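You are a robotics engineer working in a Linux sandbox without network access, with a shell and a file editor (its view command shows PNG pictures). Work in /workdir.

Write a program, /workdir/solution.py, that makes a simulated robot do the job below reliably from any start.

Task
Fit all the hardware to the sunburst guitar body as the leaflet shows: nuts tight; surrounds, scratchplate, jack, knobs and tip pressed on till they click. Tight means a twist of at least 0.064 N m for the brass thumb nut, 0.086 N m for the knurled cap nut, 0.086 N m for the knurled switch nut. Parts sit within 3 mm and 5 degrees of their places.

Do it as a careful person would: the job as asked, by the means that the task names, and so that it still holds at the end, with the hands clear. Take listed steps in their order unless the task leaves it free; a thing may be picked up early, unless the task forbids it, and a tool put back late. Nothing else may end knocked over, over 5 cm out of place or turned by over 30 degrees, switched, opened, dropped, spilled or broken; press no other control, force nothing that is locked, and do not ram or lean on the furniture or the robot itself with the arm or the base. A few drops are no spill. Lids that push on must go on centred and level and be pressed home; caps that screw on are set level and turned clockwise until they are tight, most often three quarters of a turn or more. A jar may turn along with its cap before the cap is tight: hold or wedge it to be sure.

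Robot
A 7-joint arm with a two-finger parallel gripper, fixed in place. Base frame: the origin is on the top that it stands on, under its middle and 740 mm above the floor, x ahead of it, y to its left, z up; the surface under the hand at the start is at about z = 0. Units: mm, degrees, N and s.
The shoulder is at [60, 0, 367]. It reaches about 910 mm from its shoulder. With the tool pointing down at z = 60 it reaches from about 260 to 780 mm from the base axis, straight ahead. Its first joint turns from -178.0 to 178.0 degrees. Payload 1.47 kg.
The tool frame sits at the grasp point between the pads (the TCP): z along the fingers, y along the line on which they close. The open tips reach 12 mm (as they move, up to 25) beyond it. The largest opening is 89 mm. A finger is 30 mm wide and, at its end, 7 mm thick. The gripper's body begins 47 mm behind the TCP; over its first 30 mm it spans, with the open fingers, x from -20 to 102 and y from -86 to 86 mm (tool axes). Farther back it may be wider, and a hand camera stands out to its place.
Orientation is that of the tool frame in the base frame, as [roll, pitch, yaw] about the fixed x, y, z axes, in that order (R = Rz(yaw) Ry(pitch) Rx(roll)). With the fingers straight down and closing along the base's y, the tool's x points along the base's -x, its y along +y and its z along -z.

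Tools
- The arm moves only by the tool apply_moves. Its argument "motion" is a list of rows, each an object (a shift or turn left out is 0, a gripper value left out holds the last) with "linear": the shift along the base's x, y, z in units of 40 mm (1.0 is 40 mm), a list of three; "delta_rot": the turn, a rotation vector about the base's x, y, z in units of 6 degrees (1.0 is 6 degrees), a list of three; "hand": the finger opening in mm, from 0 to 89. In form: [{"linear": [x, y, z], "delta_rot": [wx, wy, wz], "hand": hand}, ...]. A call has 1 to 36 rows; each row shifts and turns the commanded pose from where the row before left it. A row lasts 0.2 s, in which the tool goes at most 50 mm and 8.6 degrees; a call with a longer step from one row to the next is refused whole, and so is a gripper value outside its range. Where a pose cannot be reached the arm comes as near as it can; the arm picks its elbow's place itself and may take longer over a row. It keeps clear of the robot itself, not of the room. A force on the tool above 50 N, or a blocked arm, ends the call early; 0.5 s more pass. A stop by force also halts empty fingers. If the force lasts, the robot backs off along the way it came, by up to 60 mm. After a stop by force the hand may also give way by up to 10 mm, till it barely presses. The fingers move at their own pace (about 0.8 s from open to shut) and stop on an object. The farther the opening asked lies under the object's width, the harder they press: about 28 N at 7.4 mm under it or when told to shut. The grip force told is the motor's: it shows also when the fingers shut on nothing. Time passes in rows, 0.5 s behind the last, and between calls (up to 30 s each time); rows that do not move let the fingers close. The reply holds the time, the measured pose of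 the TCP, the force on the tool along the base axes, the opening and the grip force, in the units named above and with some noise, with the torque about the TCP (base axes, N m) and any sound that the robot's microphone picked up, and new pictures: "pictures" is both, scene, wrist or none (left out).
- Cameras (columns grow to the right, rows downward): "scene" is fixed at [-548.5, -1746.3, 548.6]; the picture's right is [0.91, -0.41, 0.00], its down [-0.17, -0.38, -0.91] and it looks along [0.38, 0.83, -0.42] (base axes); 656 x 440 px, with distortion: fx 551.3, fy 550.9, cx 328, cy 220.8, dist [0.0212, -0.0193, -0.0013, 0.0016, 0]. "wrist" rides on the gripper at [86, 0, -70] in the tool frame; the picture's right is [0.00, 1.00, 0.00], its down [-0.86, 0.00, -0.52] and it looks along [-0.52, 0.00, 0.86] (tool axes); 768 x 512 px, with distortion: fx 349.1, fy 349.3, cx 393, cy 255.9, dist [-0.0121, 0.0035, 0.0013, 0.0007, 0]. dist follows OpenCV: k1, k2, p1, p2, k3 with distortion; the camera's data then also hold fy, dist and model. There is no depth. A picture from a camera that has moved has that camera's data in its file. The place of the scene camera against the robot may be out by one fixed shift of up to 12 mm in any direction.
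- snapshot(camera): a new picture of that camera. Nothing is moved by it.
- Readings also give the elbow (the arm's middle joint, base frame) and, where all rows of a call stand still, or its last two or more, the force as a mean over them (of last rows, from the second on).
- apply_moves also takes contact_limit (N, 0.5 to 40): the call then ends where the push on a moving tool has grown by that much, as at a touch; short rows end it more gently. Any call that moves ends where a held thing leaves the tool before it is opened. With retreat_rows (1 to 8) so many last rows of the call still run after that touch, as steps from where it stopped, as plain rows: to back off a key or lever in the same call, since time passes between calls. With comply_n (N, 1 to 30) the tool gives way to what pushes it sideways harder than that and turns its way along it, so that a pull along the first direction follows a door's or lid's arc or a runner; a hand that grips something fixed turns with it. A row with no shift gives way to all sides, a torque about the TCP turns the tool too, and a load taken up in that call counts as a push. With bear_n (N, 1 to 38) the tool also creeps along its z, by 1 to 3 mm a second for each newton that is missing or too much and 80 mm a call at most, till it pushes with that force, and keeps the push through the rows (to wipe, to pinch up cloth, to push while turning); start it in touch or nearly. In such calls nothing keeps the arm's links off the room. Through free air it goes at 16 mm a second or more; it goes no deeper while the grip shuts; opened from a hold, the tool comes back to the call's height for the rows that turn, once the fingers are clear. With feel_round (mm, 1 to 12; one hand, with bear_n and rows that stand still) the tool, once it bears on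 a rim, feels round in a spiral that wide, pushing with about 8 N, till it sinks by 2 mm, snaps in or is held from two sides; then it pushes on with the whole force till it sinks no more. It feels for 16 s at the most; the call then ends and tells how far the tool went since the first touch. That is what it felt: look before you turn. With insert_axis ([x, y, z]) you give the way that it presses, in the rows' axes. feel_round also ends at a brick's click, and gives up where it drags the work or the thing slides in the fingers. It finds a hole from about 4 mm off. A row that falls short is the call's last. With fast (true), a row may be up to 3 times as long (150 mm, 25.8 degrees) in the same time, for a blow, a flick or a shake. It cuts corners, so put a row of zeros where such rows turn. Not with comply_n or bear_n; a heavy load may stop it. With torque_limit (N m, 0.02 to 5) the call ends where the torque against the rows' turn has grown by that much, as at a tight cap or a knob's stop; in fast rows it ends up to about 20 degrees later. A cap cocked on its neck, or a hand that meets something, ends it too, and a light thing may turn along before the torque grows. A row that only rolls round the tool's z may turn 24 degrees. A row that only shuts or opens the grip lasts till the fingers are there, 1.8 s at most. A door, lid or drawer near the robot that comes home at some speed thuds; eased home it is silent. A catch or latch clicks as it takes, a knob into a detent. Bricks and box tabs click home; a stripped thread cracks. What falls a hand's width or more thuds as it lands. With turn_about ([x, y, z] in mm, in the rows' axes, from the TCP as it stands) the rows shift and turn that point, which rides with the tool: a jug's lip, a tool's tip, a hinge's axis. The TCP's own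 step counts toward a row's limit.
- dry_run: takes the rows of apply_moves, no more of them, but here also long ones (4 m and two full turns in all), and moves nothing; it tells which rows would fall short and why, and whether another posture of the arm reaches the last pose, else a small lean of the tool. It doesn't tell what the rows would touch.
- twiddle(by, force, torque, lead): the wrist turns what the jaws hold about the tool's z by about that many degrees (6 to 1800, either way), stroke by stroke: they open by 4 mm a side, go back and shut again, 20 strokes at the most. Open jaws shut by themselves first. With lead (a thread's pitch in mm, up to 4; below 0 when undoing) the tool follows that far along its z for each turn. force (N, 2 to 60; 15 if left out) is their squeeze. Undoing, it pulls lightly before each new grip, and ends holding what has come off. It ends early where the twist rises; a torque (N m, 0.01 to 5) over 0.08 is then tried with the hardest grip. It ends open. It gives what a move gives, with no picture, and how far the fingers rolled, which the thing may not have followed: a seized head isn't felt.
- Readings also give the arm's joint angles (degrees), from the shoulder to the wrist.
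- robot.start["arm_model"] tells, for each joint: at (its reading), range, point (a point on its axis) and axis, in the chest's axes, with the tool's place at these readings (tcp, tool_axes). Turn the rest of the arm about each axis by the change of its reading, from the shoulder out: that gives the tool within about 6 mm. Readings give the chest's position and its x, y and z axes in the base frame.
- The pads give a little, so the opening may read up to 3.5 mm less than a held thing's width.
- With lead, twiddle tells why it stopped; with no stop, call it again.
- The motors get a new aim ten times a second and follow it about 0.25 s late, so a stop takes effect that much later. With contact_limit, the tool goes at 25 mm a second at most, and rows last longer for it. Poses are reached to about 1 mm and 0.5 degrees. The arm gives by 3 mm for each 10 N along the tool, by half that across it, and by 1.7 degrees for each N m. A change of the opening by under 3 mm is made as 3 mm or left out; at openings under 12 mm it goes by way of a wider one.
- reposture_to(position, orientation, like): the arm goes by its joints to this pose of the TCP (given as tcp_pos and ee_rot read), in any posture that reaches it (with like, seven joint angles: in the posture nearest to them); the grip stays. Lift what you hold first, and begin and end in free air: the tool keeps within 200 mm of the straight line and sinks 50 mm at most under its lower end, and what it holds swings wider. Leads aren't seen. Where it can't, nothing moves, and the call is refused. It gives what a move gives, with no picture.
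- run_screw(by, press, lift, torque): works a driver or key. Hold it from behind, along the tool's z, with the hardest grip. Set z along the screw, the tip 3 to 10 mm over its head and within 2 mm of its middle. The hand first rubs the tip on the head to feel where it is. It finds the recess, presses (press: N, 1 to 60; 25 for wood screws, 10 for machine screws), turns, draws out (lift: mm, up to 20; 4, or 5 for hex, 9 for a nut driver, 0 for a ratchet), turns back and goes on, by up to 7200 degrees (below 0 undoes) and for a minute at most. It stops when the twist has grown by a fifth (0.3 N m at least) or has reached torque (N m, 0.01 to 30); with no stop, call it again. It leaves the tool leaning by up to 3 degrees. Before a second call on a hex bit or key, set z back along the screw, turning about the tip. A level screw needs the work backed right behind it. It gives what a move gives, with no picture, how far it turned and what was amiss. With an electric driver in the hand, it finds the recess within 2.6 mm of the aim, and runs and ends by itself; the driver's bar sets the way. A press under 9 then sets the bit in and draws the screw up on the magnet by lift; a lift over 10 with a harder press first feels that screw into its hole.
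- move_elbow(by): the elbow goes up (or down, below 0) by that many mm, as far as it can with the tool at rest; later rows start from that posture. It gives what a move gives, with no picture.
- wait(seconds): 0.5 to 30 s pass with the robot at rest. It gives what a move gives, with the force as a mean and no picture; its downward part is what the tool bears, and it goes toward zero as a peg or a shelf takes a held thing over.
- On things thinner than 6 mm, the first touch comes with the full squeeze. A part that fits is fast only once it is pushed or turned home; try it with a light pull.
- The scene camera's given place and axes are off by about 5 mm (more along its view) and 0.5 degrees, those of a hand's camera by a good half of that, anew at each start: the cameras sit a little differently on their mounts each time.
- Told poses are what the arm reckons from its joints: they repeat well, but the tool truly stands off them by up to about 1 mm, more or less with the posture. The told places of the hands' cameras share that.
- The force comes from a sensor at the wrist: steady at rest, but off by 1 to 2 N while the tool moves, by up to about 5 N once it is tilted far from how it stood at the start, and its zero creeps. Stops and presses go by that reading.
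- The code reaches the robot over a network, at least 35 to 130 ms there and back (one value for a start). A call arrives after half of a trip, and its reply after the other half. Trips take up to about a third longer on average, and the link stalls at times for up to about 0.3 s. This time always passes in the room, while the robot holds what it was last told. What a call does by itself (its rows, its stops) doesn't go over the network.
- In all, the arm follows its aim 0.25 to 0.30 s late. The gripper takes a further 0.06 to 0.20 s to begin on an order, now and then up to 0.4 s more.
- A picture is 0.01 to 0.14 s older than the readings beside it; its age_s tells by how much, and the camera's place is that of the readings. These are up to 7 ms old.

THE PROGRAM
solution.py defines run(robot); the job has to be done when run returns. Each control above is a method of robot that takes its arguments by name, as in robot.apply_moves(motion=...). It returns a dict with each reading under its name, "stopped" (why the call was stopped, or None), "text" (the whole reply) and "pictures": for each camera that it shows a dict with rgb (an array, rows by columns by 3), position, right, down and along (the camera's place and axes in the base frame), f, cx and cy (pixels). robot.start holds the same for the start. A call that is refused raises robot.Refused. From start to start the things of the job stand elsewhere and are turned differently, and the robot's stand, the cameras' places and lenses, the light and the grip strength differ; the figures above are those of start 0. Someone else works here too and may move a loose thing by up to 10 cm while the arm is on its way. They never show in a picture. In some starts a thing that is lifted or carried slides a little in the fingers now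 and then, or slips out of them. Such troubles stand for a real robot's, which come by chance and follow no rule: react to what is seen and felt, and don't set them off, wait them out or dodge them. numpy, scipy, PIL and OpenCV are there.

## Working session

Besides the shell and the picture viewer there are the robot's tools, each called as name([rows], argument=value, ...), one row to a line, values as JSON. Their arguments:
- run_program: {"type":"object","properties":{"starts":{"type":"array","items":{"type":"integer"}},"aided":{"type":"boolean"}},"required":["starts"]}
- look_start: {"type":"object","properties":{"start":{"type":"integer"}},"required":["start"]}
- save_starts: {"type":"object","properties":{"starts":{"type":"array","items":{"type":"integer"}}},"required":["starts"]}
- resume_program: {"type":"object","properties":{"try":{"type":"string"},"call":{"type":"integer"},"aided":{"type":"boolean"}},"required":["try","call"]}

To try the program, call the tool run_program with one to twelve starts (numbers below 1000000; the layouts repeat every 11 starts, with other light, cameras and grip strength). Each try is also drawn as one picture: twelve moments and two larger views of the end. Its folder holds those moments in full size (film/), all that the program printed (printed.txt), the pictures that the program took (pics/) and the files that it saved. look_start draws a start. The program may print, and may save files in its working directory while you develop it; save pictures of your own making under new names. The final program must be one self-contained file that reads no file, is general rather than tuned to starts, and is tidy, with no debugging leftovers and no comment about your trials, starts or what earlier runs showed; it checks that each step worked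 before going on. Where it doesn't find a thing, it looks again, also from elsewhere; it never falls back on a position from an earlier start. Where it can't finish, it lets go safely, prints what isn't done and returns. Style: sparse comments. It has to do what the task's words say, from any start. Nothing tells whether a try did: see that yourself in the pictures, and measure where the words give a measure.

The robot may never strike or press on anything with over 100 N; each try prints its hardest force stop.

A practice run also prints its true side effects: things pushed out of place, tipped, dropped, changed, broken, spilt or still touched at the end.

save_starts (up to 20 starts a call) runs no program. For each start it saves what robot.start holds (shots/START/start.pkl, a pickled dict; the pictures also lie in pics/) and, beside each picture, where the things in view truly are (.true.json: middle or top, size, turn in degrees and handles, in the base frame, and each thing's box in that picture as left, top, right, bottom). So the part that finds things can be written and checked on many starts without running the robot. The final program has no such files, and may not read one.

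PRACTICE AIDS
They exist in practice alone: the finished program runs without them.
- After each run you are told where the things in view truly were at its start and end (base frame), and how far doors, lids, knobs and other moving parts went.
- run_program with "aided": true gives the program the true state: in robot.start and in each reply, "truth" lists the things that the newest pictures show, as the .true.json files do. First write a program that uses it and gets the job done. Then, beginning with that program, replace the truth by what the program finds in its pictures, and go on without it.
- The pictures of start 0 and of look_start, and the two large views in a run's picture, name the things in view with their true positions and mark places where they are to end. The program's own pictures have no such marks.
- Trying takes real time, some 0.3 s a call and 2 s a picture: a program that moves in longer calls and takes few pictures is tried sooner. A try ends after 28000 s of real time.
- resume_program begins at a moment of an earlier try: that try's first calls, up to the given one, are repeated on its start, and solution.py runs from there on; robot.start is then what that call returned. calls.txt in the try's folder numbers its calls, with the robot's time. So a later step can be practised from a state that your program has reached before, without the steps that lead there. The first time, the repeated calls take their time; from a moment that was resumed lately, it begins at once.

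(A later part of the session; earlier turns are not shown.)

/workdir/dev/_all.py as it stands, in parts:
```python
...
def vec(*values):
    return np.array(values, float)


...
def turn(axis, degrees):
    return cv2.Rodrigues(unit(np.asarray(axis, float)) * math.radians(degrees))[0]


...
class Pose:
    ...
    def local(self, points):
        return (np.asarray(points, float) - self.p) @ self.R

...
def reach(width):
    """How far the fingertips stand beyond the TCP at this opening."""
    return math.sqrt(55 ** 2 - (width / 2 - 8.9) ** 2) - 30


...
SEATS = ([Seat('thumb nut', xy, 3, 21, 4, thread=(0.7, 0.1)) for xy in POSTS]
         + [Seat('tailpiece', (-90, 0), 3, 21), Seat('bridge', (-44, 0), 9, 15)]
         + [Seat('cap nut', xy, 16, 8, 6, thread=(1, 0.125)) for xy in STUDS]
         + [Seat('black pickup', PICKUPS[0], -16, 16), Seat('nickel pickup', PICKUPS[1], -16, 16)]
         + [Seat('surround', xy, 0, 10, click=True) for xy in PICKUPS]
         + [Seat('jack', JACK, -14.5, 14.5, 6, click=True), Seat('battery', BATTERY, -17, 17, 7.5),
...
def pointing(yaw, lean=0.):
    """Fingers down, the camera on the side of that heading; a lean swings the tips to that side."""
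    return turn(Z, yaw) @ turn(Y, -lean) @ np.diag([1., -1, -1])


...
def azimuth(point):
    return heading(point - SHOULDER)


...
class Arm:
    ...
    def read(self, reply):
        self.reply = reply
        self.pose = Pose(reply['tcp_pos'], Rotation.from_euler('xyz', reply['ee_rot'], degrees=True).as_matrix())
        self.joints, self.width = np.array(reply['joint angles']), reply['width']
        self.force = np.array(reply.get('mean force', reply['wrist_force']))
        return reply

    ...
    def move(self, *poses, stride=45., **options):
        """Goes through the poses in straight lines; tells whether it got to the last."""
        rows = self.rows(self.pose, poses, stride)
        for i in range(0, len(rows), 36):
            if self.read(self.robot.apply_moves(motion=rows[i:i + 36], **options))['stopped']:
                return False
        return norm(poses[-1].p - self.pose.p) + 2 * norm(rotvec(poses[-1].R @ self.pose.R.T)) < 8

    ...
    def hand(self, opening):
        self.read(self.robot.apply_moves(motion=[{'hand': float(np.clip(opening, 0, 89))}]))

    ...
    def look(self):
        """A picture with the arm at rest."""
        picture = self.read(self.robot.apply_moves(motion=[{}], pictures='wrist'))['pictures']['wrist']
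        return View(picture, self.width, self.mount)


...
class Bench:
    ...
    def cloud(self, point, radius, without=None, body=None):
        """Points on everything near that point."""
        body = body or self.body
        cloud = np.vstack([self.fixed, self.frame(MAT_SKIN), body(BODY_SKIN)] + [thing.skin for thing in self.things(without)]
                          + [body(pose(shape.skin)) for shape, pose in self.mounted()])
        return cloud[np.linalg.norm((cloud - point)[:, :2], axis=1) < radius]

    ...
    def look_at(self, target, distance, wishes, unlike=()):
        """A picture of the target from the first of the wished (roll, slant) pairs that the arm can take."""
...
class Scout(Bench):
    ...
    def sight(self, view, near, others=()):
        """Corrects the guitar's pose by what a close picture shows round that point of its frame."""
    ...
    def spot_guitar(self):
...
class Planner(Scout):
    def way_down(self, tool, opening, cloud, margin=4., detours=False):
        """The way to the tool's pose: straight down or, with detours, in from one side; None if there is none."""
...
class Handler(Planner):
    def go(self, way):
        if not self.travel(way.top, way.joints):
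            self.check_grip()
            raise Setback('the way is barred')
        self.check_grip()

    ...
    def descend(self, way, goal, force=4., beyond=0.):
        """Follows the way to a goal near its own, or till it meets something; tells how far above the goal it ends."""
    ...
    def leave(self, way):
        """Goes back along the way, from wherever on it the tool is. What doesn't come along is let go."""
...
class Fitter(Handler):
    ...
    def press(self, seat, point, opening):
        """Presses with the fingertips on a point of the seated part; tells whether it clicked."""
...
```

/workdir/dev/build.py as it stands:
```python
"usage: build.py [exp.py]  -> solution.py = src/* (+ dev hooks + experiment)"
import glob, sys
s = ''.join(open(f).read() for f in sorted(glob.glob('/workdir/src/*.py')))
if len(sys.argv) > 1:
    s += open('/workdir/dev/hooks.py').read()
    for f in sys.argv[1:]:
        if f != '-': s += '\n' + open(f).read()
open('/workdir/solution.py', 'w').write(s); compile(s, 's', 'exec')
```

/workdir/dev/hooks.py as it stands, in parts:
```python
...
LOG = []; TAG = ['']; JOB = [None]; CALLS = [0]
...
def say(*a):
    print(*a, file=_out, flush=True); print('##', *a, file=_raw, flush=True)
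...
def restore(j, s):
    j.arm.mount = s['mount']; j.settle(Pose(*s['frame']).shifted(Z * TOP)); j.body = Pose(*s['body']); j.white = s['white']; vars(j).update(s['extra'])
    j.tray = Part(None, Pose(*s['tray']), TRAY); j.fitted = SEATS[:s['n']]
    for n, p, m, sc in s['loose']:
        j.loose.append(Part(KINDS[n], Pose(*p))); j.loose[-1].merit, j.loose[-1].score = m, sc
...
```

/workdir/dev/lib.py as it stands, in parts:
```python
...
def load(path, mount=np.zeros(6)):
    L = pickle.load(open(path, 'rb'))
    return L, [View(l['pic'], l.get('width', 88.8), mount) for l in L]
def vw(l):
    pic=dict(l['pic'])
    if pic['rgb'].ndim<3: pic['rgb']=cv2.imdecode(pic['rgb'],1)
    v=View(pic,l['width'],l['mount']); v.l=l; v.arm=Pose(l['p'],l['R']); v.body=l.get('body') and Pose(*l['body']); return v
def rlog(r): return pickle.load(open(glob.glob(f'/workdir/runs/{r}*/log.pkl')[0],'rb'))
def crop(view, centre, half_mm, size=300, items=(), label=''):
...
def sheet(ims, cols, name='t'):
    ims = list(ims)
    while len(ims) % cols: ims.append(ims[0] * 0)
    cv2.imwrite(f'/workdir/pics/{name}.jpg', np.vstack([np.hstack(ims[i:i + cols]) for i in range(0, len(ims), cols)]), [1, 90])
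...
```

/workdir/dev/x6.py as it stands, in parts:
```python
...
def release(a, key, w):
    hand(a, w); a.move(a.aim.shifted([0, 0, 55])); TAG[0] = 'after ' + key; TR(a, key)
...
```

```bash
cd /workdir; sed '/Traceback/,$d' runs/027_start0/out.txt | cut -c1-200
```

```text
resumed /workdir/runs/026_start0/ck.pkl 11
== battery
  spot_guitar [-111.4   -3.1   45. ] -0.5
  drag -110 True dragged -112.6
  inspect v5 battery [362.7 191.9   8.5] t0 s0.46 [true-est [-1.4 -0.   0.5] t0]
  take battery lean 0>0 roll -69 bite 5.0 w26.0 miss [-0.2  0.  -0.6]
  aim v7 held [ 0.4  0.2 35.5] t0.3 s0.65 [true-est [ 1.  -0.3  0.6] t0] body [-112.1   -2.9] -0.45 s0.47
  aim v8 held [ 0.5  0.3 35.6] t0.0 s0.64 [true-est [ 1.9 -0.6  0.4] t0] body [-111.8   -2.8] -0.36 s0.43
  insert off [0.  0.1 7.7] F[-0.3  1.2 -0.3] clicked False
  gap v9 7.3 [true-est [ 1.6 -0.3  8.5] t0]
CK n=12 t=1489.3 call=42
== scratchplate
  inspect v12 scratchplate [390.5 115.3   6.3] t0 s0.64 [true-est [-0.3 -0.5  0.7] t0]
  inspect v15 gold knob [411.2 123.1  20.6] t0 s0.60 [true-est [ 0.  -0.3  0.4] t0]
  take gold knob lean 0>0 roll 6 bite 7.8 w24.8 miss [-0.4  0.   0.7]
  lay [510.3 149.8   7.7] t0
  inspect v19 scratchplate [390.3 115.    6.3] t0 s0.66 [true-est [-0.1 -1.1  0.7] t0]
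  take scratchplate lean 0>0 roll -38 bite 5.5 w40.4 miss [-0.2  0.   0.3]
  aim v21 held [-34.7  -3.9  30.9] t0.2 s0.49 [true-est [-0.5 -0.1 -0.3] t0] body [-111.8   -3. ] -0.30 s0.51
  aim v22 held [-34.9  -3.9  30.8] t0.2 s0.54 [true-est [ 0.1 -1.   0.4] t0] body [-111.7   -2.9] -0.40 s0.39
  insert off [-1.4  0.   3.9] F[0.9 1.5 7.3] clicked False
  push True F[-0.5  0.8  2.4] tip h 6.0
  gap v23 4.1 [true-est [ 0.7 -0.4  3.6] t0]
CK n=13 t=1608.4 call=99
== washer
  inspect v26 washer [422.1 -22.5  18.2] t0 s0.53 [true-est [-0.1 -0.7 -0.2] t0]
  take washer lean 0>0 roll 5 bite 3.9 w31.6 miss [ 0.5  0.  -0.8]
  aim v28 held [-0.4 -0.4 22.3] t0.1 s0.59 [true-est [ 0.1 -0.3 -0.4] t0] body [-112.1   -3.6] -0.81 s0.50
  aim v29 held [-0.4 -0.2 22.5] t0.2 s0.60 [true-est [ 0.5 -0.2  0.5] t0] body [-111.8   -3.9] -0.74 s0.49
  insert off [0.7 0.2 3.2] F[-0.3  1.2  0. ] clicked False
  gap v30 -1.6 [true-est [ 1.  -0.3 -0.2] t0]
CK n=14 t=1648.2 call=123
== switch nut
  inspect v33 switch nut [316.4  -5.   17.5] t25 s0.53 [true-est [ 0.7 -1.  -0.5] t23]
  take switch nut lean -25>0 roll 38 bite 5.8 w20.0 miss [-0.1  0.  -0.4]
  lay [310.  130.9   5.4] t0
  inspect v37 switch nut [310.3 131.    3.8] t0 s0.56 [true-est [-0.1 -1.   0.2] t0]
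  take switch nut lean 0>0 roll -5 bite 5.9 w19.6 miss [0.3 0.  0.1]
  aim v39 held [ 0.2 -0.4 26.4] t0.3 s0.48 [true-est [ 0.6  0.2 -0.2] t0] body [-112.    -3.2] -0.75 s0.53
  aim v40 held [ 0.4 -0.3 26.3] t0.3 s0.57 [true-est [ 0.1 -0.7 -0.1] t0] body [-111.6   -3.2] -0.86 s0.49
  start_thread True
  insert off [-0.1  0.6  6.1] F[ 0.2  0.6 -0.1] clicked False
  screw True off [-0.1  0.4  1.5]
  gap v41 0.2 [true-est [ 0.1 -0.3 -0.2] t0]
CK n=15 t=1916.5 call=197
== gold knob
  spot_guitar [ 0.  -3.4 45. ] -0.2
  drag 113 True dragged -0.6
  inspect v47 gold knob [509.5 150.4   7.5] t0 s0.59 [true-est [ 0.8 -0.7  0.5] t0]
  take gold knob lean 0>0 roll -2 bite 10.0 w24.8 miss [ 0.2  0.  -0.1]
  aim v49 held [ 0.1  0.  28.6] t0.3 s0.48 [true-est [-0.2 -0.2  0.3] t1] body [-0.8 -2.8] 0.16 s0.42
  aim v50 held [ 0.   0.1 28.3] t0.1 s0.46 [true-est [ 0.3 -0.4  0.5] t0] body [-0.5 -2.8] 0.10 s0.38
  insert off [ 0.6 -0.3  0.7] F[-1.9 -1.2  6.6] clicked False
  push False F[ 0.7  2.2 -0.5] tip h 1.8
  push True F[-0.3  0.7  1.9] tip h 18.6
  gap v51 -0.8 [true-est [ 0.4 -0.4 -0.5] t0]
CK n=16 t=2017.8 call=246
== gold knob
  inspect v54 gold knob [268.7 -70.4   7.5] t0 s0.59 [true-est [ 0.3 -0.5  0.5] t0]
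  take gold knob lean 0>0 roll -39 bite 10.0 w24.8 miss [ 0.3  0.  -0.5]
  aim v56 held [ 0.5  0.  28.2] t0.1 s0.48 [true-est [-0.3 -0.2 -0.4] t0] body [-1.  -2.8] 0.18 s0.42
  aim v57 held [ 0.5  0.5 28.1] t0.3 s0.39 [true-est [-0.2 -0.3 -0.3] t1] body [-0.8 -2.5] 0.14 s0.35
  insert off [ 0.4 -1.   0.5] F[-0.6  0.1  5.7] clicked False
  push False F[-0.7  0.7  1. ] tip h 0.6
  push True F[-1.8 -1.7 11.1] tip h 18.6
  gap v58 -0.2 [true-est [ 0.3 -1.1 -0.5] t0]
CK n=17 t=2083.2 call=279
== black knob
  inspect v61 black knob [257.3 216.7   7.5] t0 s0.63 [true-est [ 0.  -0.6  0.5] t0]
  take black knob lean -10>-10 roll -59 bite 7.6 w24.4 miss [0.6 0.  0.2]
  lay [290.3 210.5   7.6] t0
  inspect v65 black knob [289.4 211.6   7.5] t0 s0.62 [true-est [-0.  -0.6  0.5] t0]
  take black knob lean 0>0 roll -26 bite 10.0 w24.0 miss [-0.2  0.  -0.3]
  aim v67 held [-0.3  0.3 28.5] t0.2 s0.52 [true-est [-0.4 -0.1  0.8] t1] body [-0.1 -3. ] -0.19 s0.41
  aim v68 held [-0.4  0.6 28.3] t0.3 s0.50 [true-est [-1.  -0.2 -0.1] t0] body [ 0.5 -3. ] -0.25 s0.35
  insert off [ 1.2 -1.3 -1.1] F[-1.1 -1.1  6.5] clicked True
  gap v69 -0.1 [true-est [ 0.3 -0.5 -0.5] t0]
CK n=18 t=2203.6 call=336
== black knob
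  inspect v72 black knob [ 367.4 -178.6    7.5] t0 s0.62 [true-est [ 0.4 -0.5  0.5] t0]
  take black knob lean 0>0 roll -21 bite 7.8 w24.8 miss [-0.1  0.  -0.2]
  aim v74 held [ 0.4  0.1 30.8] t0.1 s0.57 [true-est [-53.6   9.2 -55.8] t0] body [-0.5 -3. ] -0.05 s0.49
  aim v75 held [ 0.5  0.2 30.6] t0.1 s0.59 [true-est [-53.4   9.2 -28.2] t0] body [-0.4 -3.1] -0.05 s0.41
  insert off [ 0.6 -0.6  0.2] F[-0.9 -0.9  4.3] clicked False
  push True F[ 1.1  0.8 -2.9] tip h 0.8
  gap v76 0.3 [true-est [-53.1   9.6  -0.5] t0]
CK n=19 t=2253.1 call=362
== tip
  inspect v81 tip [423.4 188.    6.2] t87 s0.42 [true-est [-0.1 -0.2 -0.2] t90]
  take tip lean -7>70 roll 76 bite 3.4 w12.0 miss [-0.6  0.  -0.5]
  lay [430.5 169.7  10.8] t10
  inspect v85 tip [432.6 168.7   8.5] t0 s0.45 [true-est [ 0.7 -0.9  0.5] t0]
  take tip lean 0>0 roll 5 bite 9.0 w12.0 miss [-0.5  0.  -0.1]
  aim v87 held [-0.3 -0.5 29.8] t0.3 s0.32 [true-est [0.6 1.1 0.4] t0] body [ 0.6 -4.7] 0.35 s0.48
  aim v88 held [-0.3 -0.5 29.9] t0.4 s0.44 [true-est [0.  0.9 0.5] t1] body [ 0.7 -4.9] 0.36 s0.47
  insert off [ 0.3 -0.7  5.9] F[-2.9  0.9  7.1] clicked False
  push False F[-6.3  2.7 24.2] tip h 13.8
  push False F[-1.5  1.1  3.2] tip h 34.3
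  gap v89 2.8 [true-est [0.7 0.1 4.5] t3]
  !! mount t2381 v89: the tip is not fast
```

View /workdir/runs/027_start0/film.png

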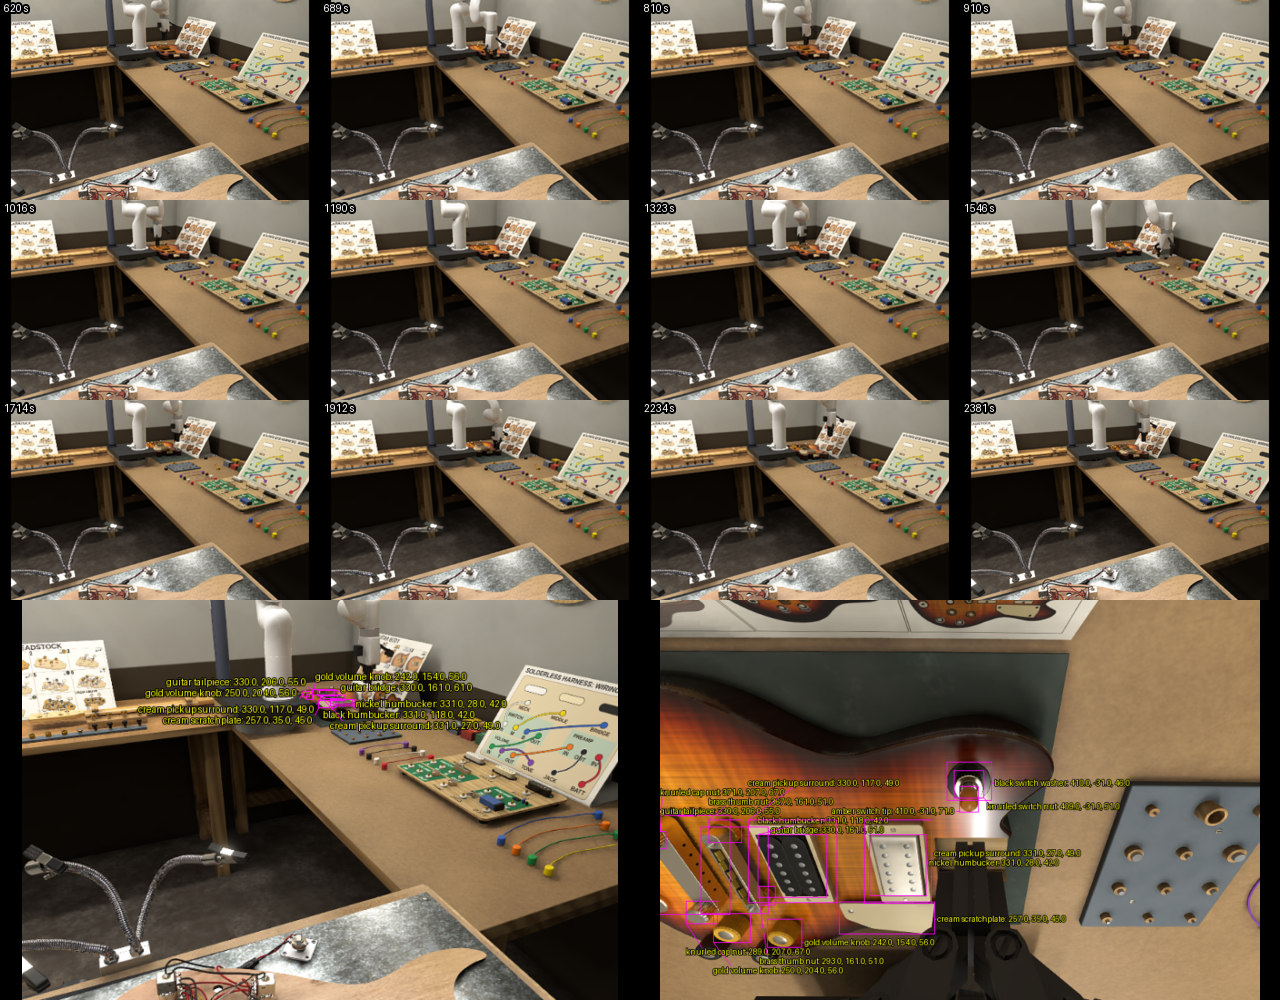

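```bash
cd /workdir; grep -n 'force stop\|above 50\|stops so far: 1 ;' runs/027_start0/raw.txt | head -3 | cut -c1-330; awk '/## == battery/,/## == washer/' runs/027_start0/raw.txt | grep -v ' repos \|pictures' | awk '/aim v8/,/CK n=12/;/aim v22/,/CK n=13/' | cut -c1-250; echo; awk '/aim v50/,/CK n=16/;/aim v57/,/CK n=17/;/aim v68/,/CK n=18/;/aim v75/,/CK n=19/;/aim v88/,/mount t/' runs/027_start0/raw.txt | grep -v ' repos \|pictures' | sed 's/stops so far: [0-9]*//; s/np.float64//' | cut -c1-240
```

```text
##   aim v8 held [ 0.5  0.3 35.6] t0.0 s0.64 [true-est [ 1.9 -0.6  0.4] t0] body [-111.8   -2.8] -0.36 s0.43
38 t1481 apply 2 [  0.6  -0.3 -11.1]   -> [ 78.  -68.9  40.4] [-180.     0.2   89.7] F [-0.1  0.9 -0.5] Mz 0.01 w 26.0  
39 t1484 apply 8 [ -0.4  -0.4 -14.3]  {'contact_limit': 4} -> [ 78.4 -69.2  26.3] [-179.9    0.2   89.7] F [-0.3  1.2 -0.3] Mz -0.02 w 26.0 stopped in row 8: CONTACT 
##   insert off [0.  0.1 7.7] F[-0.3  1.2 -0.3] clicked False
40 t1485 apply 1  30.0  -> [ 78.4 -69.2  26.2] [-179.9    0.2   89.7] F [0.2 0.7 0.1] Mz 0.02 w 30.0  
41 t1488 apply 15 [ 0.   0.  70.1]  {'contact_limit': 8} -> [ 78.1 -69.2  96.5] [-180.     0.2   89.7] F [ 0.1  0.8 -0.2] Mz 0.01 w 30.0  
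##   gap v9 7.3 [true-est [ 1.6 -0.3  8.5] t0]
## CK n=12 t=1489.3 call=42
##   aim v22 held [-34.9  -3.9  30.8] t0.2 s0.54 [true-est [ 0.1 -1.   0.4] t0] body [-111.7   -2.9] -0.40 s0.39
88 t1577 apply 2 [  0.6  -0.2 -11.1]   -> [ 44.4 -68.8  36.5] [180.   -0.1  88.7] F [ 0.   0.9 -0.3] Mz 0.01 w 40.4  
89 t1578 apply 6 [ -1.   -0.9 -11. ]  {'contact_limit': 4} -> [ 45.8 -70.5  29.8] [-179.7   -0.7   89.3] F [ 0.3  1.2 -0.1] Mz 0.01 w 40.4 stopped in row 6: CONTACT 
90 t1589 apply 3   {'bear_n': 8, 'feel_round': 4} -> [ 43.9 -69.8  24.9] [179.9   1.2  86.8] F [ 0.2  0.2 -0.3] Mz 0.02 w 40.4 the tool went since the first touch: [0.5, 2.2, -4.1] ; stopped in row 3: it sank and bears again, or is held from two side
##   insert off [-1.4  0.   3.9] F[0.9 1.5 7.3] clicked False
91 t1590 apply 1  49.4  -> [ 43.9 -69.8  24.8] [179.9   1.2  86.8] F [-0.2  0.9 -0.1] Mz 0.01 w 48.8  
92 t1594 apply 15 [ 0.   0.  70.5]  {'contact_limit': 8} -> [ 43.6 -70.   95.2] [179.9   1.1  86.8] F [ 0.   1.  -0.3] Mz 0.02 w 48.8  
93 t1595 apply 1  0.0  -> [ 43.5 -70.   95. ] [179.9   1.1  86.8] F [-0.1  1.  -0.2] Mz 0.01 w 0.0  
95 t1600 apply 9 [ -0.9   0.1 -41.6]  {'contact_limit': 6} -> [ 93.3 -69.8  40.6] [179.8  -0.2  29.7] F [-0.1  0.8  0. ] Mz 0.02 w 0.0  
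96 t1602 apply 9 [  0.8   0.3 -16.6]  {'contact_limit': 4} -> [ 92.9 -68.3  32.1] [179.8  -0.2  29.6] F [0.3 1.  0.3] Mz 0.03 w 0.0 stopped in row 7: CONTACT 
97 t1605 apply 17 [  0.   0. -20.]  {'contact_limit': np.float64(37.7)} -> [ 92.9 -67.8  30.3] [-179.8    0.1   29.7] F [-0.5  0.8  2.4] Mz 0.03 w 0.0 heard: snap ; stopped in row 13: CONTACT 
##   push True F[-0.5  0.8  2.4] tip h 6.0
98 t1608 apply 11 [ 0.   0.  51.7]  {'contact_limit': 8} -> [ 93.3 -69.5  81.7] [-179.8    0.1   29.6] F [-0.1  0.7 -0.2] Mz 0.01 w 0.0  
##   gap v23 4.1 [true-est [ 0.7 -0.4  3.6] t0]
## CK n=13 t=1608.4 call=99

##   aim v50 held [ 0.   0.1 28.3] t0.1 s0.46 [true-est [ 0.3 -0.4  0.5] t0] body [-0.5 -2.8] 0.10 s0.38
234 t1986 apply 2 [  0.2  -0.  -11.5]   -> [-88.1 -80.   49. ] [-179.9   -0.1   30.3] F [-0.4  0.7 -0.3] Mz 0.01 w 24.8  
235 t1988 apply 10 [ -0.1  -0.  -18.2]  {'contact_limit': 4} -> [-87.9 -80.5  41.2] [-179.9   -0.1   30.3] F [-0.4  0.3 -0.5] Mz 0.02 w 24.8 stopped in row 6: CONTACT 
236 t1995 apply 3   {'bear_n': 8, 'feel_round': 4} -> [-87.5 -80.4  33. ] [-179.5   -0.2   30.3] F [-1.5  0.9  0.5] Mz 0.0 w 24.8 the tool went since the first touch: [0.1, -0.4, 0.1] ; stopped in row 3: it sank and bears again, or is held 
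##   insert off [ 0.6 -0.3  0.7] F[-1.9 -1.2  6.6] clicked False
237 t1999 apply 17 [  0.   0. -20.]  {'contact_limit': (31.43)} -> [-88.2 -79.5  26.7] [-179.5   -0.3   30.3] F [ 0.7  2.2 -0.5] Mz 0.01 w 24.0 stopped in row 16: CONTACT 
##   push False F[ 0.7  2.2 -0.5] tip h 1.8
238 t2000 apply 1  33.6  -> [-87.7 -80.6  26.8] [-179.5   -0.3   30.3] F [-0.2  0.8 -0.2] Mz 0.01 w 34.0  
239 t2003 apply 13 [ 0.   0.  61.1]  {'contact_limit': 8} -> [-87.1 -80.9  87.5] [-179.5   -0.3   30.3] F [-0.2  1.1 -0.3] Mz 0.0 w 34.0  
240 t2005 apply 1  0.0  -> [-87.2 -80.8  87.4] [-179.5   -0.3   30.3] F [-0.1  0.9 -0.3] Mz 0.0 w 0.0  
242 t2009 apply 10 [  0.1  -0.4 -46.2]  {'contact_limit': 6} -> [-87.9 -80.3  51.9] [180.   0.  60.] F [-0.9  1.1  0.2] Mz 0.01 w 0.0  
243 t2011 apply 6 [  0.3   0.1 -11.6]  {'contact_limit': 4} -> [-88.5 -80.1  44.1] [-180.     0.1   60.3] F [-0.2  0.8  0.4] Mz 0.01 w 0.0 stopped in row 6: CONTACT 
244 t2014 apply 17 [  0.   0. -20.]  {'contact_limit': (37.6)} -> [-88.5 -79.9  42.9] [-180.     0.1   60.3] F [-0.3  0.7  1.9] Mz 0.0 w 0.0 heard: snap ; stopped in row 13: CONTACT 
##   push True F[-0.3  0.7  1.9] tip h 18.6
245 t2017 apply 12 [ 0.   0.  55.4]  {'contact_limit': 8} -> [-88.2 -80.3  97. ] [-180.     0.1   60.3] F [-0.2  1.1  0. ] Mz 0.01 w 0.0  
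##   gap v51 -0.8 [true-est [ 0.4 -0.4 -0.5] t0]
## CK n=16 t=2017.8 call=246
##   aim v57 held [ 0.5  0.5 28.1] t0.3 s0.39 [true-est [-0.2 -0.3 -0.3] t1] body [-0.8 -2.5] 0.14 s0.35
267 t2056 apply 2 [ -0.3   0.8 -11.3]   -> [-38.7 -87.9  48.5] [179.9   0.3  45.6] F [-0.2  0.7 -0.3] Mz 0.01 w 24.8  
268 t2057 apply 9 [ -0.8  -0.7 -17.9]  {'contact_limit': 4} -> [-38.5 -88.1  42.8] [179.9   0.3  45.6] F [-0.6  1.1 -0.3] Mz 0.0 w 24.8 stopped in row 5: CONTACT 
269 t2061 apply 3   {'bear_n': 8, 'feel_round': 4} -> [-37.6 -89.7  32.6] [179.4  -0.1  45.2] F [-0.2  0.6  1.2] Mz 0.0 w 24.8 the tool went since the first touch: [-1.7, -1.1, -9.9] ; stopped in row 3: it sank and bears again, or is held f
##   insert off [ 0.4 -1.   0.5] F[-0.6  0.1  5.7] clicked False
270 t2065 apply 17 [  0.   0. -20.]  {'contact_limit': (32.29)} -> [-38.1 -88.8  25.5] [179.3  -0.1  45.2] F [-0.7  0.7  1. ] Mz 0.01 w 24.8 stopped in row 15: CONTACT 
##   push False F[-0.7  0.7  1. ] tip h 0.6
271 t2066 apply 1  33.6  -> [-37.  -89.   25.5] [179.4  -0.1  45.2] F [-0.2  1.1 -0.5] Mz 0.0 w 33.6  
272 t2069 apply 13 [ 0.   0.  62.4]  {'contact_limit': 8} -> [-37.2 -89.9  87.6] [179.4  -0.1  45.2] F [-0.6  1.  -0.4] Mz 0.0 w 33.6  
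273 t2071 apply 1  0.0  -> [-37.3 -89.8  87.5] [179.4  -0.1  45.2] F [-0.6  1.1 -0.4] Mz 0.0 w 0.0  
275 t2074 apply 10 [ -0.9  -0.1 -46.3]  {'contact_limit': 6} -> [-38.  -88.4  52.7] [180.   -0.1  30.2] F [ 0.   1.  -0.2] Mz 0.0 w 0.0  
276 t2076 apply 7 [  0.4  -0.  -12.4]  {'contact_limit': 4} -> [-37.9 -87.6  44.1] [-180.     0.    30.6] F [-0.2  0.7  0.7] Mz 0.0 w 0.0 stopped in row 7: CONTACT 
277 t2079 apply 17 [  0.   0. -20.]  {'contact_limit': (37.3)} -> [-38.5 -87.5  42.9] [179.9   0.2  30.6] F [-1.8 -1.7 11.1] Mz 0.01 w 0.0 heard: snap ; stopped in row 11: CONTACT 
##   push True F[-1.8 -1.7 11.1] tip h 18.6
278 t2082 apply 12 [ 0.   0.  55.4]  {'contact_limit': 8} -> [-38.1 -88.3  98.1] [179.9   0.2  30.6] F [-0.6  0.5 -0.5] Mz 0.0 w 0.0  
##   gap v58 -0.2 [true-est [ 0.3 -1.1 -0.5] t0]
## CK n=17 t=2083.2 call=279
##   aim v68 held [-0.4  0.6 28.3] t0.3 s0.50 [true-est [-1.  -0.2 -0.1] t0] body [ 0.5 -3. ] -0.25 s0.35
331 t2188 apply 2 [  0.8   0.  -11.1]   -> [-122.6 -111.6   49.1] [-179.6    0.3   59.9] F [ 0.3  1.3 -1. ] Mz 0.0 w 24.0  
332 t2190 apply 10 [ -0.8   0.  -18.3]  {'contact_limit': 4} -> [-122.9 -112.1   42. ] [179.9   0.1  59.4] F [-0.7  1.  -0.4] Mz 0.01 w 24.0 stopped in row 6: CONTACT 
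333 t2199 apply 3   {'bear_n': 8, 'feel_round': 4} -> [-121.4 -113.7   31.2] [179.3  -1.6  59.7] F [ 0.2  0.3 -0.9] Mz 0.05 w 24.0 the tool went since the first touch: [-1.0, -0.6, -1.2] ; heard: snap ; stopped in row 3: it sank and bears a
##   insert off [ 1.2 -1.3 -1.1] F[-1.1 -1.1  6.5] clicked True
334 t2200 apply 1  33.6  -> [-121.7 -113.9   32.4] [179.3  -1.6  59.7] F [-0.4  0.7 -0.2] Mz 0.0 w 33.2  
335 t2203 apply 12 [ 0.   0.  55.5]  {'contact_limit': 8} -> [-121.8 -114.    87.3] [179.3  -1.6  59.7] F [-0.2  1.1 -0.3] Mz -0.01 w 33.2  
##   gap v69 -0.1 [true-est [ 0.3 -0.5 -0.5] t0]
## CK n=18 t=2203.6 call=336
##   aim v75 held [ 0.5  0.2 30.6] t0.1 s0.59 [true-est [-53.4   9.2 -28.2] t0] body [-0.4 -3.1] -0.05 s0.41
357 t2241 apply 2 [ -0.4  -0.2 -11.2]   -> [ -67.9 -121.9   50.8] [-179.9    0.    45.1] F [-0.3  0.9 -0.5] Mz 0.01 w 24.8  
358 t2244 apply 9 [ -0.6  -0.1 -17.7]  {'contact_limit': 4} -> [ -67.2 -123.1   34.8] [179.6  -0.1  45. ] F [-0.9 -0.9  4.3] Mz 0.0 w 24.8 stopped in row 9: CONTACT 
##   insert off [ 0.6 -0.6  0.2] F[-0.9 -0.9  4.3] clicked False
359 t2247 apply 17 [  0.   0. -20.]  {'contact_limit': (33.7)} -> [ -68.6 -121.8   25.7] [179.8  -0.2  45. ] F [ 1.1  0.8 -2.9] Mz 0.0 w 24.4 heard: snap ; , the hardest at 95 N ; stopped in row 13: the force on the tool passed its limit at
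##   push True F[ 1.1  0.8 -2.9] tip h 0.8
360 t2249 apply 1  33.6  -> [ -67.6 -122.9   26.3] [-180.    -0.1   45.1] F [-0.6  0.7 -0.6] Mz 0.0 w 34.0 , the hardest at 95 N 
361 t2252 apply 13 [ 0.   0.  63.8]  {'contact_limit': 8} -> [ -68.3 -122.6   90.9] [-180.    -0.1   45.1] F [-0.5  0.9 -0.6] Mz 0.0 w 34.0 , the hardest at 95 N 
##   gap v76 0.3 [true-est [-53.1   9.6  -0.5] t0]
## CK n=19 t=2253.1 call=362
##   aim v88 held [-0.3 -0.5 29.9] t0.4 s0.44 [true-est [0.  0.9 0.5] t1] body [ 0.7 -4.9] 0.36 s0.47
409 t2347 apply 2 [ -0.1   0.  -11. ]   -> [148.4  78.4  59. ] [179.9   0.2   0.8] F [-0.6  0.8 -0.4] Mz 0.01 w 12.0 , the hardest at 95 N 
410 t2349 apply 9 [ -0.   -0.1 -17.6]  {'contact_limit': 4} -> [148.5  77.5  52.6] [179.9   0.2   0.9] F [-0.9  1.3 -0.3] Mz 0.0 w 12.0 , the hardest at 95 N ; stopped in row 5: CONTACT 
411 t2358 apply 3   {'bear_n': 8, 'feel_round': 4} -> [148.8  77.6  48.8] [-179.5   -0.2    0.8] F [-0.7  2.2  0. ] Mz 0.0 w 12.0 the tool went since the first touch: [-0.2, -0.3, -1.8] ; , the hardest at 95 N ; stopped in row 3: it sank an
##   insert off [ 0.3 -0.7  5.9] F[-2.9  0.9  7.1] clicked False
412 t2362 apply 17 [  0.   0. -20.]  {'contact_limit': (30.86)} -> [148.7  80.4  38.7] [-179.5   -0.5    0.9] F [-6.3  2.7 24.2] Mz 0.01 w 11.2 , the hardest at 95 N 
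##   push False F[-6.3  2.7 24.2] tip h 13.8
413 t2363 apply 1  20.6  -> [148.7  80.3  38.6] [-179.5   -0.5    0.9] F [-0.4  1.1 -0.2] Mz 0.01 w 20.4 , the hardest at 95 N 
414 t2366 apply 12 [ 0.   0.  59.3]  {'contact_limit': 8} -> [149.   77.9  87.2] [-179.3   -0.2    0.9] F [ 0.   1.  -0.6] Mz 0.0 w 20.4 , the hardest at 95 N 
415 t2367 apply 3 [ 0.   0.  10.7]  {'contact_limit': 25} -> [148.8  77.4  98. ] [180.   -0.5   0.9] F [-0.3  1.2 -0.4] Mz 0.0 w 20.8 , the hardest at 95 N 
416 t2368 apply 1  0.0  -> [148.8  77.4  98. ] [180.   -0.5   0.9] F [-0.4  1.2 -0.4] Mz 0.0 w 0.0 , the hardest at 95 N 
418 t2372 apply 10 [  0.2  -0.1 -46.1]  {'contact_limit': 6} -> [148.1  78.1  63.4] [179.8   0.2   0.4] F [-0.4  0.9 -0.2] Mz 0.02 w 0.0 , the hardest at 95 N 
419 t2374 apply 7 [ -0.1   0.1 -12.1]  {'contact_limit': 4} -> [148.5  78.4  58.9] [179.8   0.2   0.4] F [-0.4  1.1  0.1] Mz 0.01 w 0.0 , the hardest at 95 N ; stopped in row 5: CONTACT 
420 t2377 apply 17 [  0.   0. -20.]  {'contact_limit': (37.9)} -> [148.2  79.   58.6] [179.8   0.2   0.4] F [-1.5  1.1  3.2] Mz 0.0 w 0.0 , the hardest at 95 N ; stopped in row 14: CONTACT 
##   push False F[-1.5  1.1  3.2] tip h 34.3
421 t2380 apply 11 [ 0.   0.  50.7]  {'contact_limit': 8} -> [148.2  78.3 109.2] [179.7   0.2   0.4] F [-0.3  1.2 -0.3] Mz 0.0 w 0.0 , the hardest at 95 N 
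##   gap v89 2.8 [true-est [0.7 0.1 4.5] t3]
##   !! mount t2381 v89: the tip is not fast
```

```bash
cd /workdir; cat > /tmp/a.py <<'E'
exec(open('dev/lib.py').read())
L=rlog('027')
last={}
for i,l in enumerate(L):
    for t in l['truth'] or []:
        if any(k in t['name'] for k in ('battery','scratch','tip','jack','switch','knob')) and l['body']:
            c=Pose(*l['body']).local(t['centre']); key=(t['name'],tuple(np.round(np.array(t['centre'])/30)))
            if abs(c[0])<200 and abs(c[1])<140 and c[2]<40 and last.get(key)!=(t['centre'][2],t.get('tilt')):
                print(i,t['name'],c.round(1),t.get('tilt'),t.get('size'),{k:v for k,v in t.items() if k not in('name','centre','tilt','size','box','yaw')}); last[key]=(t['centre'][2],t.get('tilt'))
V=lambda i:vw(L[i])
ims=[crop(V(i),V(i).body(p),h,380) for i,p,h in ((9,(78,-69,0),50),(21,(78,-69,0),70),(23,(80,-74,0),70),(30,(148,78,12),25),(41,(148,78,12),25),(89,(148,78,18),25))]
sheet(ims,3)
E
python3 /tmp/a.py
```

```text
3 round jack cup [-158.2  -52.4   -2. ] 0 [26.0, 26.0, 22.0] {'foot_top_z': [32.0, 54.0]}
8 blue block battery [ 78.6 -70.1  25. ] 0 [48.0, 26.0, 17.0] {'foot_top_z': [61.0, 79.0]}
9 blue block battery [ 78.2 -69.2   0. ] 0 [48.0, 26.0, 17.0] {'foot_top_z': [36.0, 53.0]}
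22 cream scratchplate [ 81.1 -75.2  23. ] 0 [114.0, 50.0, 13.0] {'foot_top_z': [61.0, 75.0]}
23 blue block battery [ 78.2 -69.1  -5. ] 0 [48.0, 26.0, 17.0] {'foot_top_z': [31.0, 48.0]}
23 cream scratchplate [ 81.2 -75.1   0. ] 0 [114.0, 50.0, 13.0] {'foot_top_z': [38.0, 51.0]}
29 black switch washer [149.2  77.   28. ] 0 [32.0, 30.0, 2.0] {'foot_top_z': [71.0, 74.0]}
30 black switch washer [149.   78.2   1. ] 0 [32.0, 30.0, 2.0] {'foot_top_z': [45.0, 48.0]}
40 knurled switch nut [148.2  77.5  31. ] 0 [20.0, 19.0, 8.0] {'foot_top_z': [72.0, 80.0]}
41 knurled switch nut [147.6  77.8   6. ] 0 [20.0, 19.0, 8.0] {'foot_top_z': [47.0, 55.0]}
43 blue block battery [ 77.5 -66.6  -5. ] 0 [48.0, 26.0, 17.0] {'foot_top_z': [31.0, 48.0]}
43 black switch washer [146.2  80.    1. ] 0 [32.0, 30.0, 2.0] {'foot_top_z': [45.0, 47.0]}
43 cream scratchplate [ 80.5 -72.5   0. ] 0 [114.0, 50.0, 13.0] {'foot_top_z': [38.0, 51.0]}
43 knurled switch nut [146.2  80.    6. ] 0 [20.0, 19.0, 8.0] {'foot_top_z': [47.0, 55.0]}
45 round jack cup [-157.8  -52.5   -2. ] 0 [26.0, 26.0, 22.0] {'foot_top_z': [32.0, 54.0]}
51 gold volume knob [-87.7 -80.6  11. ] 0 [25.0, 25.0, 16.0] {'foot_top_z': [48.0, 64.0]}
57 gold volume knob [-37.3 -87.7  39. ] 1 [25.0, 25.0, 16.0] {'foot_top_z': [76.0, 92.0]}
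58 gold volume knob [-37.5 -88.9  11. ] 0 [25.0, 25.0, 16.0] {'foot_top_z': [48.0, 64.0]}
68 black tone knob [-122.6 -112.8   39. ] 0 [25.0, 25.0, 16.0] {'foot_top_z': [77.0, 92.0]}
69 black tone knob [-122.1 -113.    11. ] 0 [25.0, 25.0, 16.0] {'foot_top_z': [48.0, 64.0]}
77 black tone knob [ -67.2 -122.8   11. ] 0 [25.0, 25.0, 16.0] {'foot_top_z': [48.0, 64.0]}
89 amber switch tip [148.9  78.1  26. ] 3 [12.0, 12.0, 17.0] {'foot_top_z': [62.0, 80.0]}
```

View /workdir/pics/t.jpg

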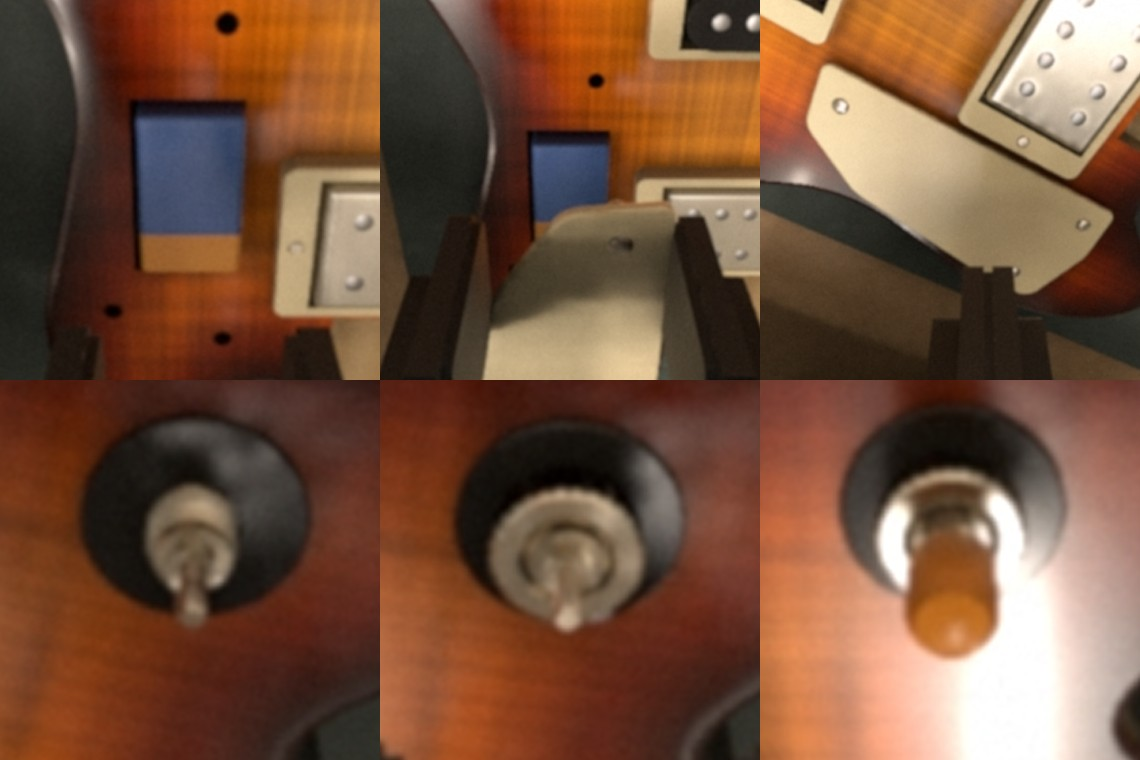

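```bash
cd /workdir; ls start0 start0/pics; python3 -c "
import json;d=json.load(open('shots/0/pics/000_wrist.true.json'));print(str(d)[:600])"; ls pics | head -30; grep -n '^359 ' runs/027_start0/raw.txt | cut -c150-600
```

```text
start0:
pics

start0/pics:
000_scene.json
000_scene.png
000_wrist.json
000_wrist.png
{'time_s': 0.0, 'things': [{'name': 'guitar bridge', 'centre': [36.0, -245.0, 7.0], 'size': [13.0, 90.0, 13.0], 'yaw': 120.0, 'tilt': 0, 'foot_top_z': [0.0, 13.0]}, {'name': 'guitar tailpiece', 'centre': [370.0, -140.0, 7.0], 'size': [18.0, 102.0, 13.0], 'yaw': -91.0, 'tilt': 0, 'foot_top_z': [0.0, 13.0], 'box': [496, 212, 525, 283]}, {'name': 'nickel humbucker', 'centre': [291.0, 432.0, 13.0], 'size': [38.0, 70.0, 26.0], 'yaw': 80.0, 'tilt': 0, 'foot_top_z': [0.0, 26.0]}, {'name': 'blue block battery', 'centre': [528.0, -243.0, 9.0], 'size': [48.0, 26.0, 17.0], 'yaw': 82.0, 'tilt': 0, 'foot_t
all_wrist.jpg
leaf0.png
leaf1.jpg
leaf2.jpg
leaf3.jpg
t.jpg
t2.jpg
tops.jpg
tray0.jpg
tray3.jpg
tray5.jpg
tray8.jpg
w 24.4 heard: snap ; stops so far: 1, the hardest at 95 N ; stopped in row 13: the force on the tool passed its limit at 95 N (the readings are from after the stop); the commanded pose is now the measured one 
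```

```bash
cd /workdir
python3 -c "
import cv2
for n in ('leaf0.png','leaf1.jpg','leaf2.jpg','leaf3.jpg'): print(n,cv2.imread('pics/'+n).shape)"
```

```text
leaf0.png (1024, 1536, 3)
leaf1.jpg (1404, 1456, 3)
leaf2.jpg (1404, 1456, 3)
leaf3.jpg (1404, 1456, 3)
```

View /workdir/pics/leaf3.jpg

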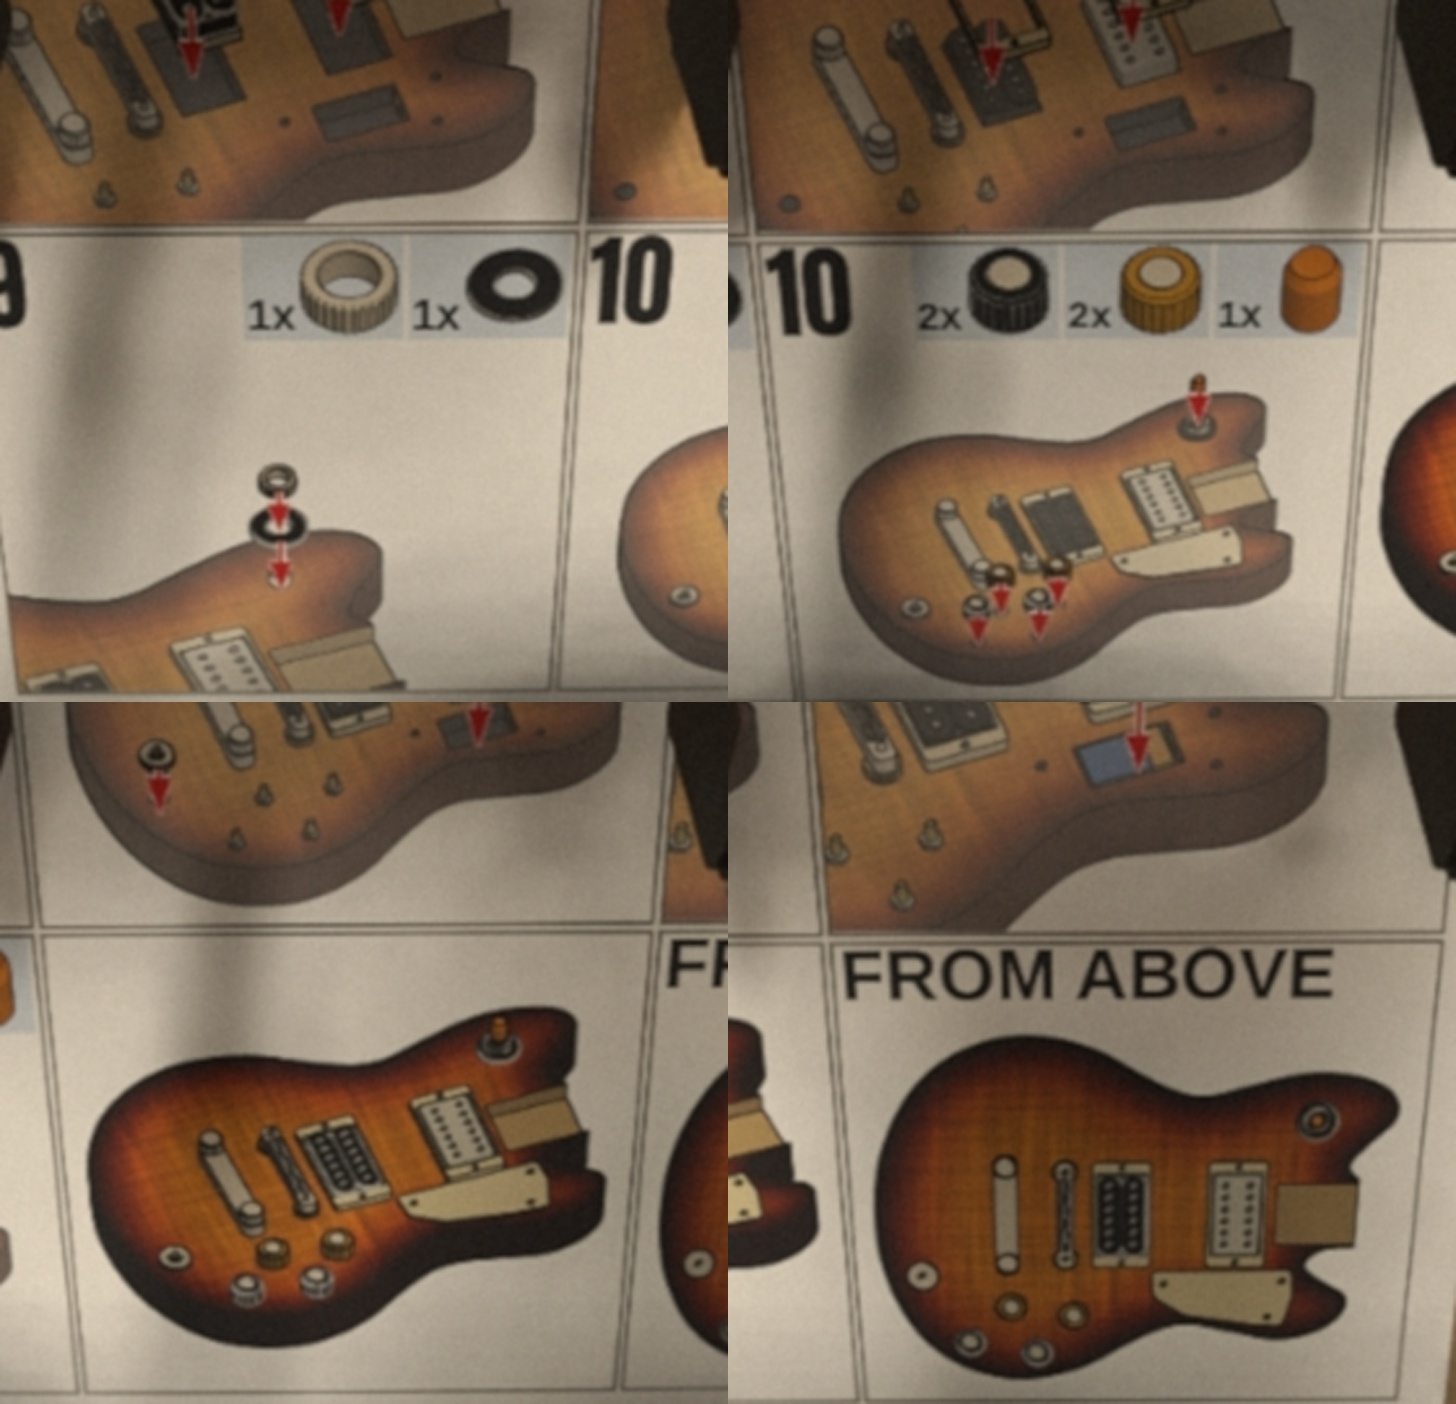

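```bash
cd /workdir; tail -2 runs/027_start0/calls.txt; grep -n " 1489.3 s\| 2253.1 s" runs/027_start0/calls.txt; cat > dev/x11.py <<'E'
@guarded
def run(robot):
    j = JOB[0] = Fitter(Arm(robot)); arm = j.arm
    restore(j, pickle.load(open('/workdir/runs/027_start0/ck.pkl', 'rb'))[-1]); j.loose = []
    j.spot_guitar()
    P = j.body([148, 78, 20])
    def peek():
        arm.hand(89)
        for roll in (-60, 60):
            j.look_at(P, 150, [(roll, s) for s in (65, 60, 55, 50)])
            say('view', len(LOG) - 1, [(j.body.local(t['centre']), t['tilt'], t['foot_top_z']) for t in LOG[-1]['truth'] if 'tip' in t['name']])
    peek()
    tool = Pose(j.body([148, 78, 17.3 + 6 + reach(12)]), pointing(azimuth(P)))
    way = j.way_down(tool, 22, j.cloud(P, 330))
    arm.hand(22); j.go(way); j.sight(arm.look(), vec(148, 78, 0))
    tool = Pose(j.body([148, 78, 17.3 + 6 + reach(12)]), tool.R)
    j.descend(way, tool); arm.hand(0)
    arm.read(robot.apply_moves(motion=[{}] * 5, bear_n=10))
    arm.read(robot.apply_moves(motion=[{}] * 3, bear_n=14, feel_round=2))
    arm.move(Pose(arm.pose.p, turn(Z, 40) @ arm.pose.R), arm.pose, bear_n=14)
    arm.hand(22); j.leave(way)
    peek()
    j.press(SEATS[-1], vec(148, 78, 33), 0)
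    peek()
E
python3 dev/build.py dev/x11.py
```

```text
907 2379.7 s apply_moves
908 2380.6 s apply_moves
528:528 1489.3 s apply_moves
848:848 2253.1 s apply_moves
```

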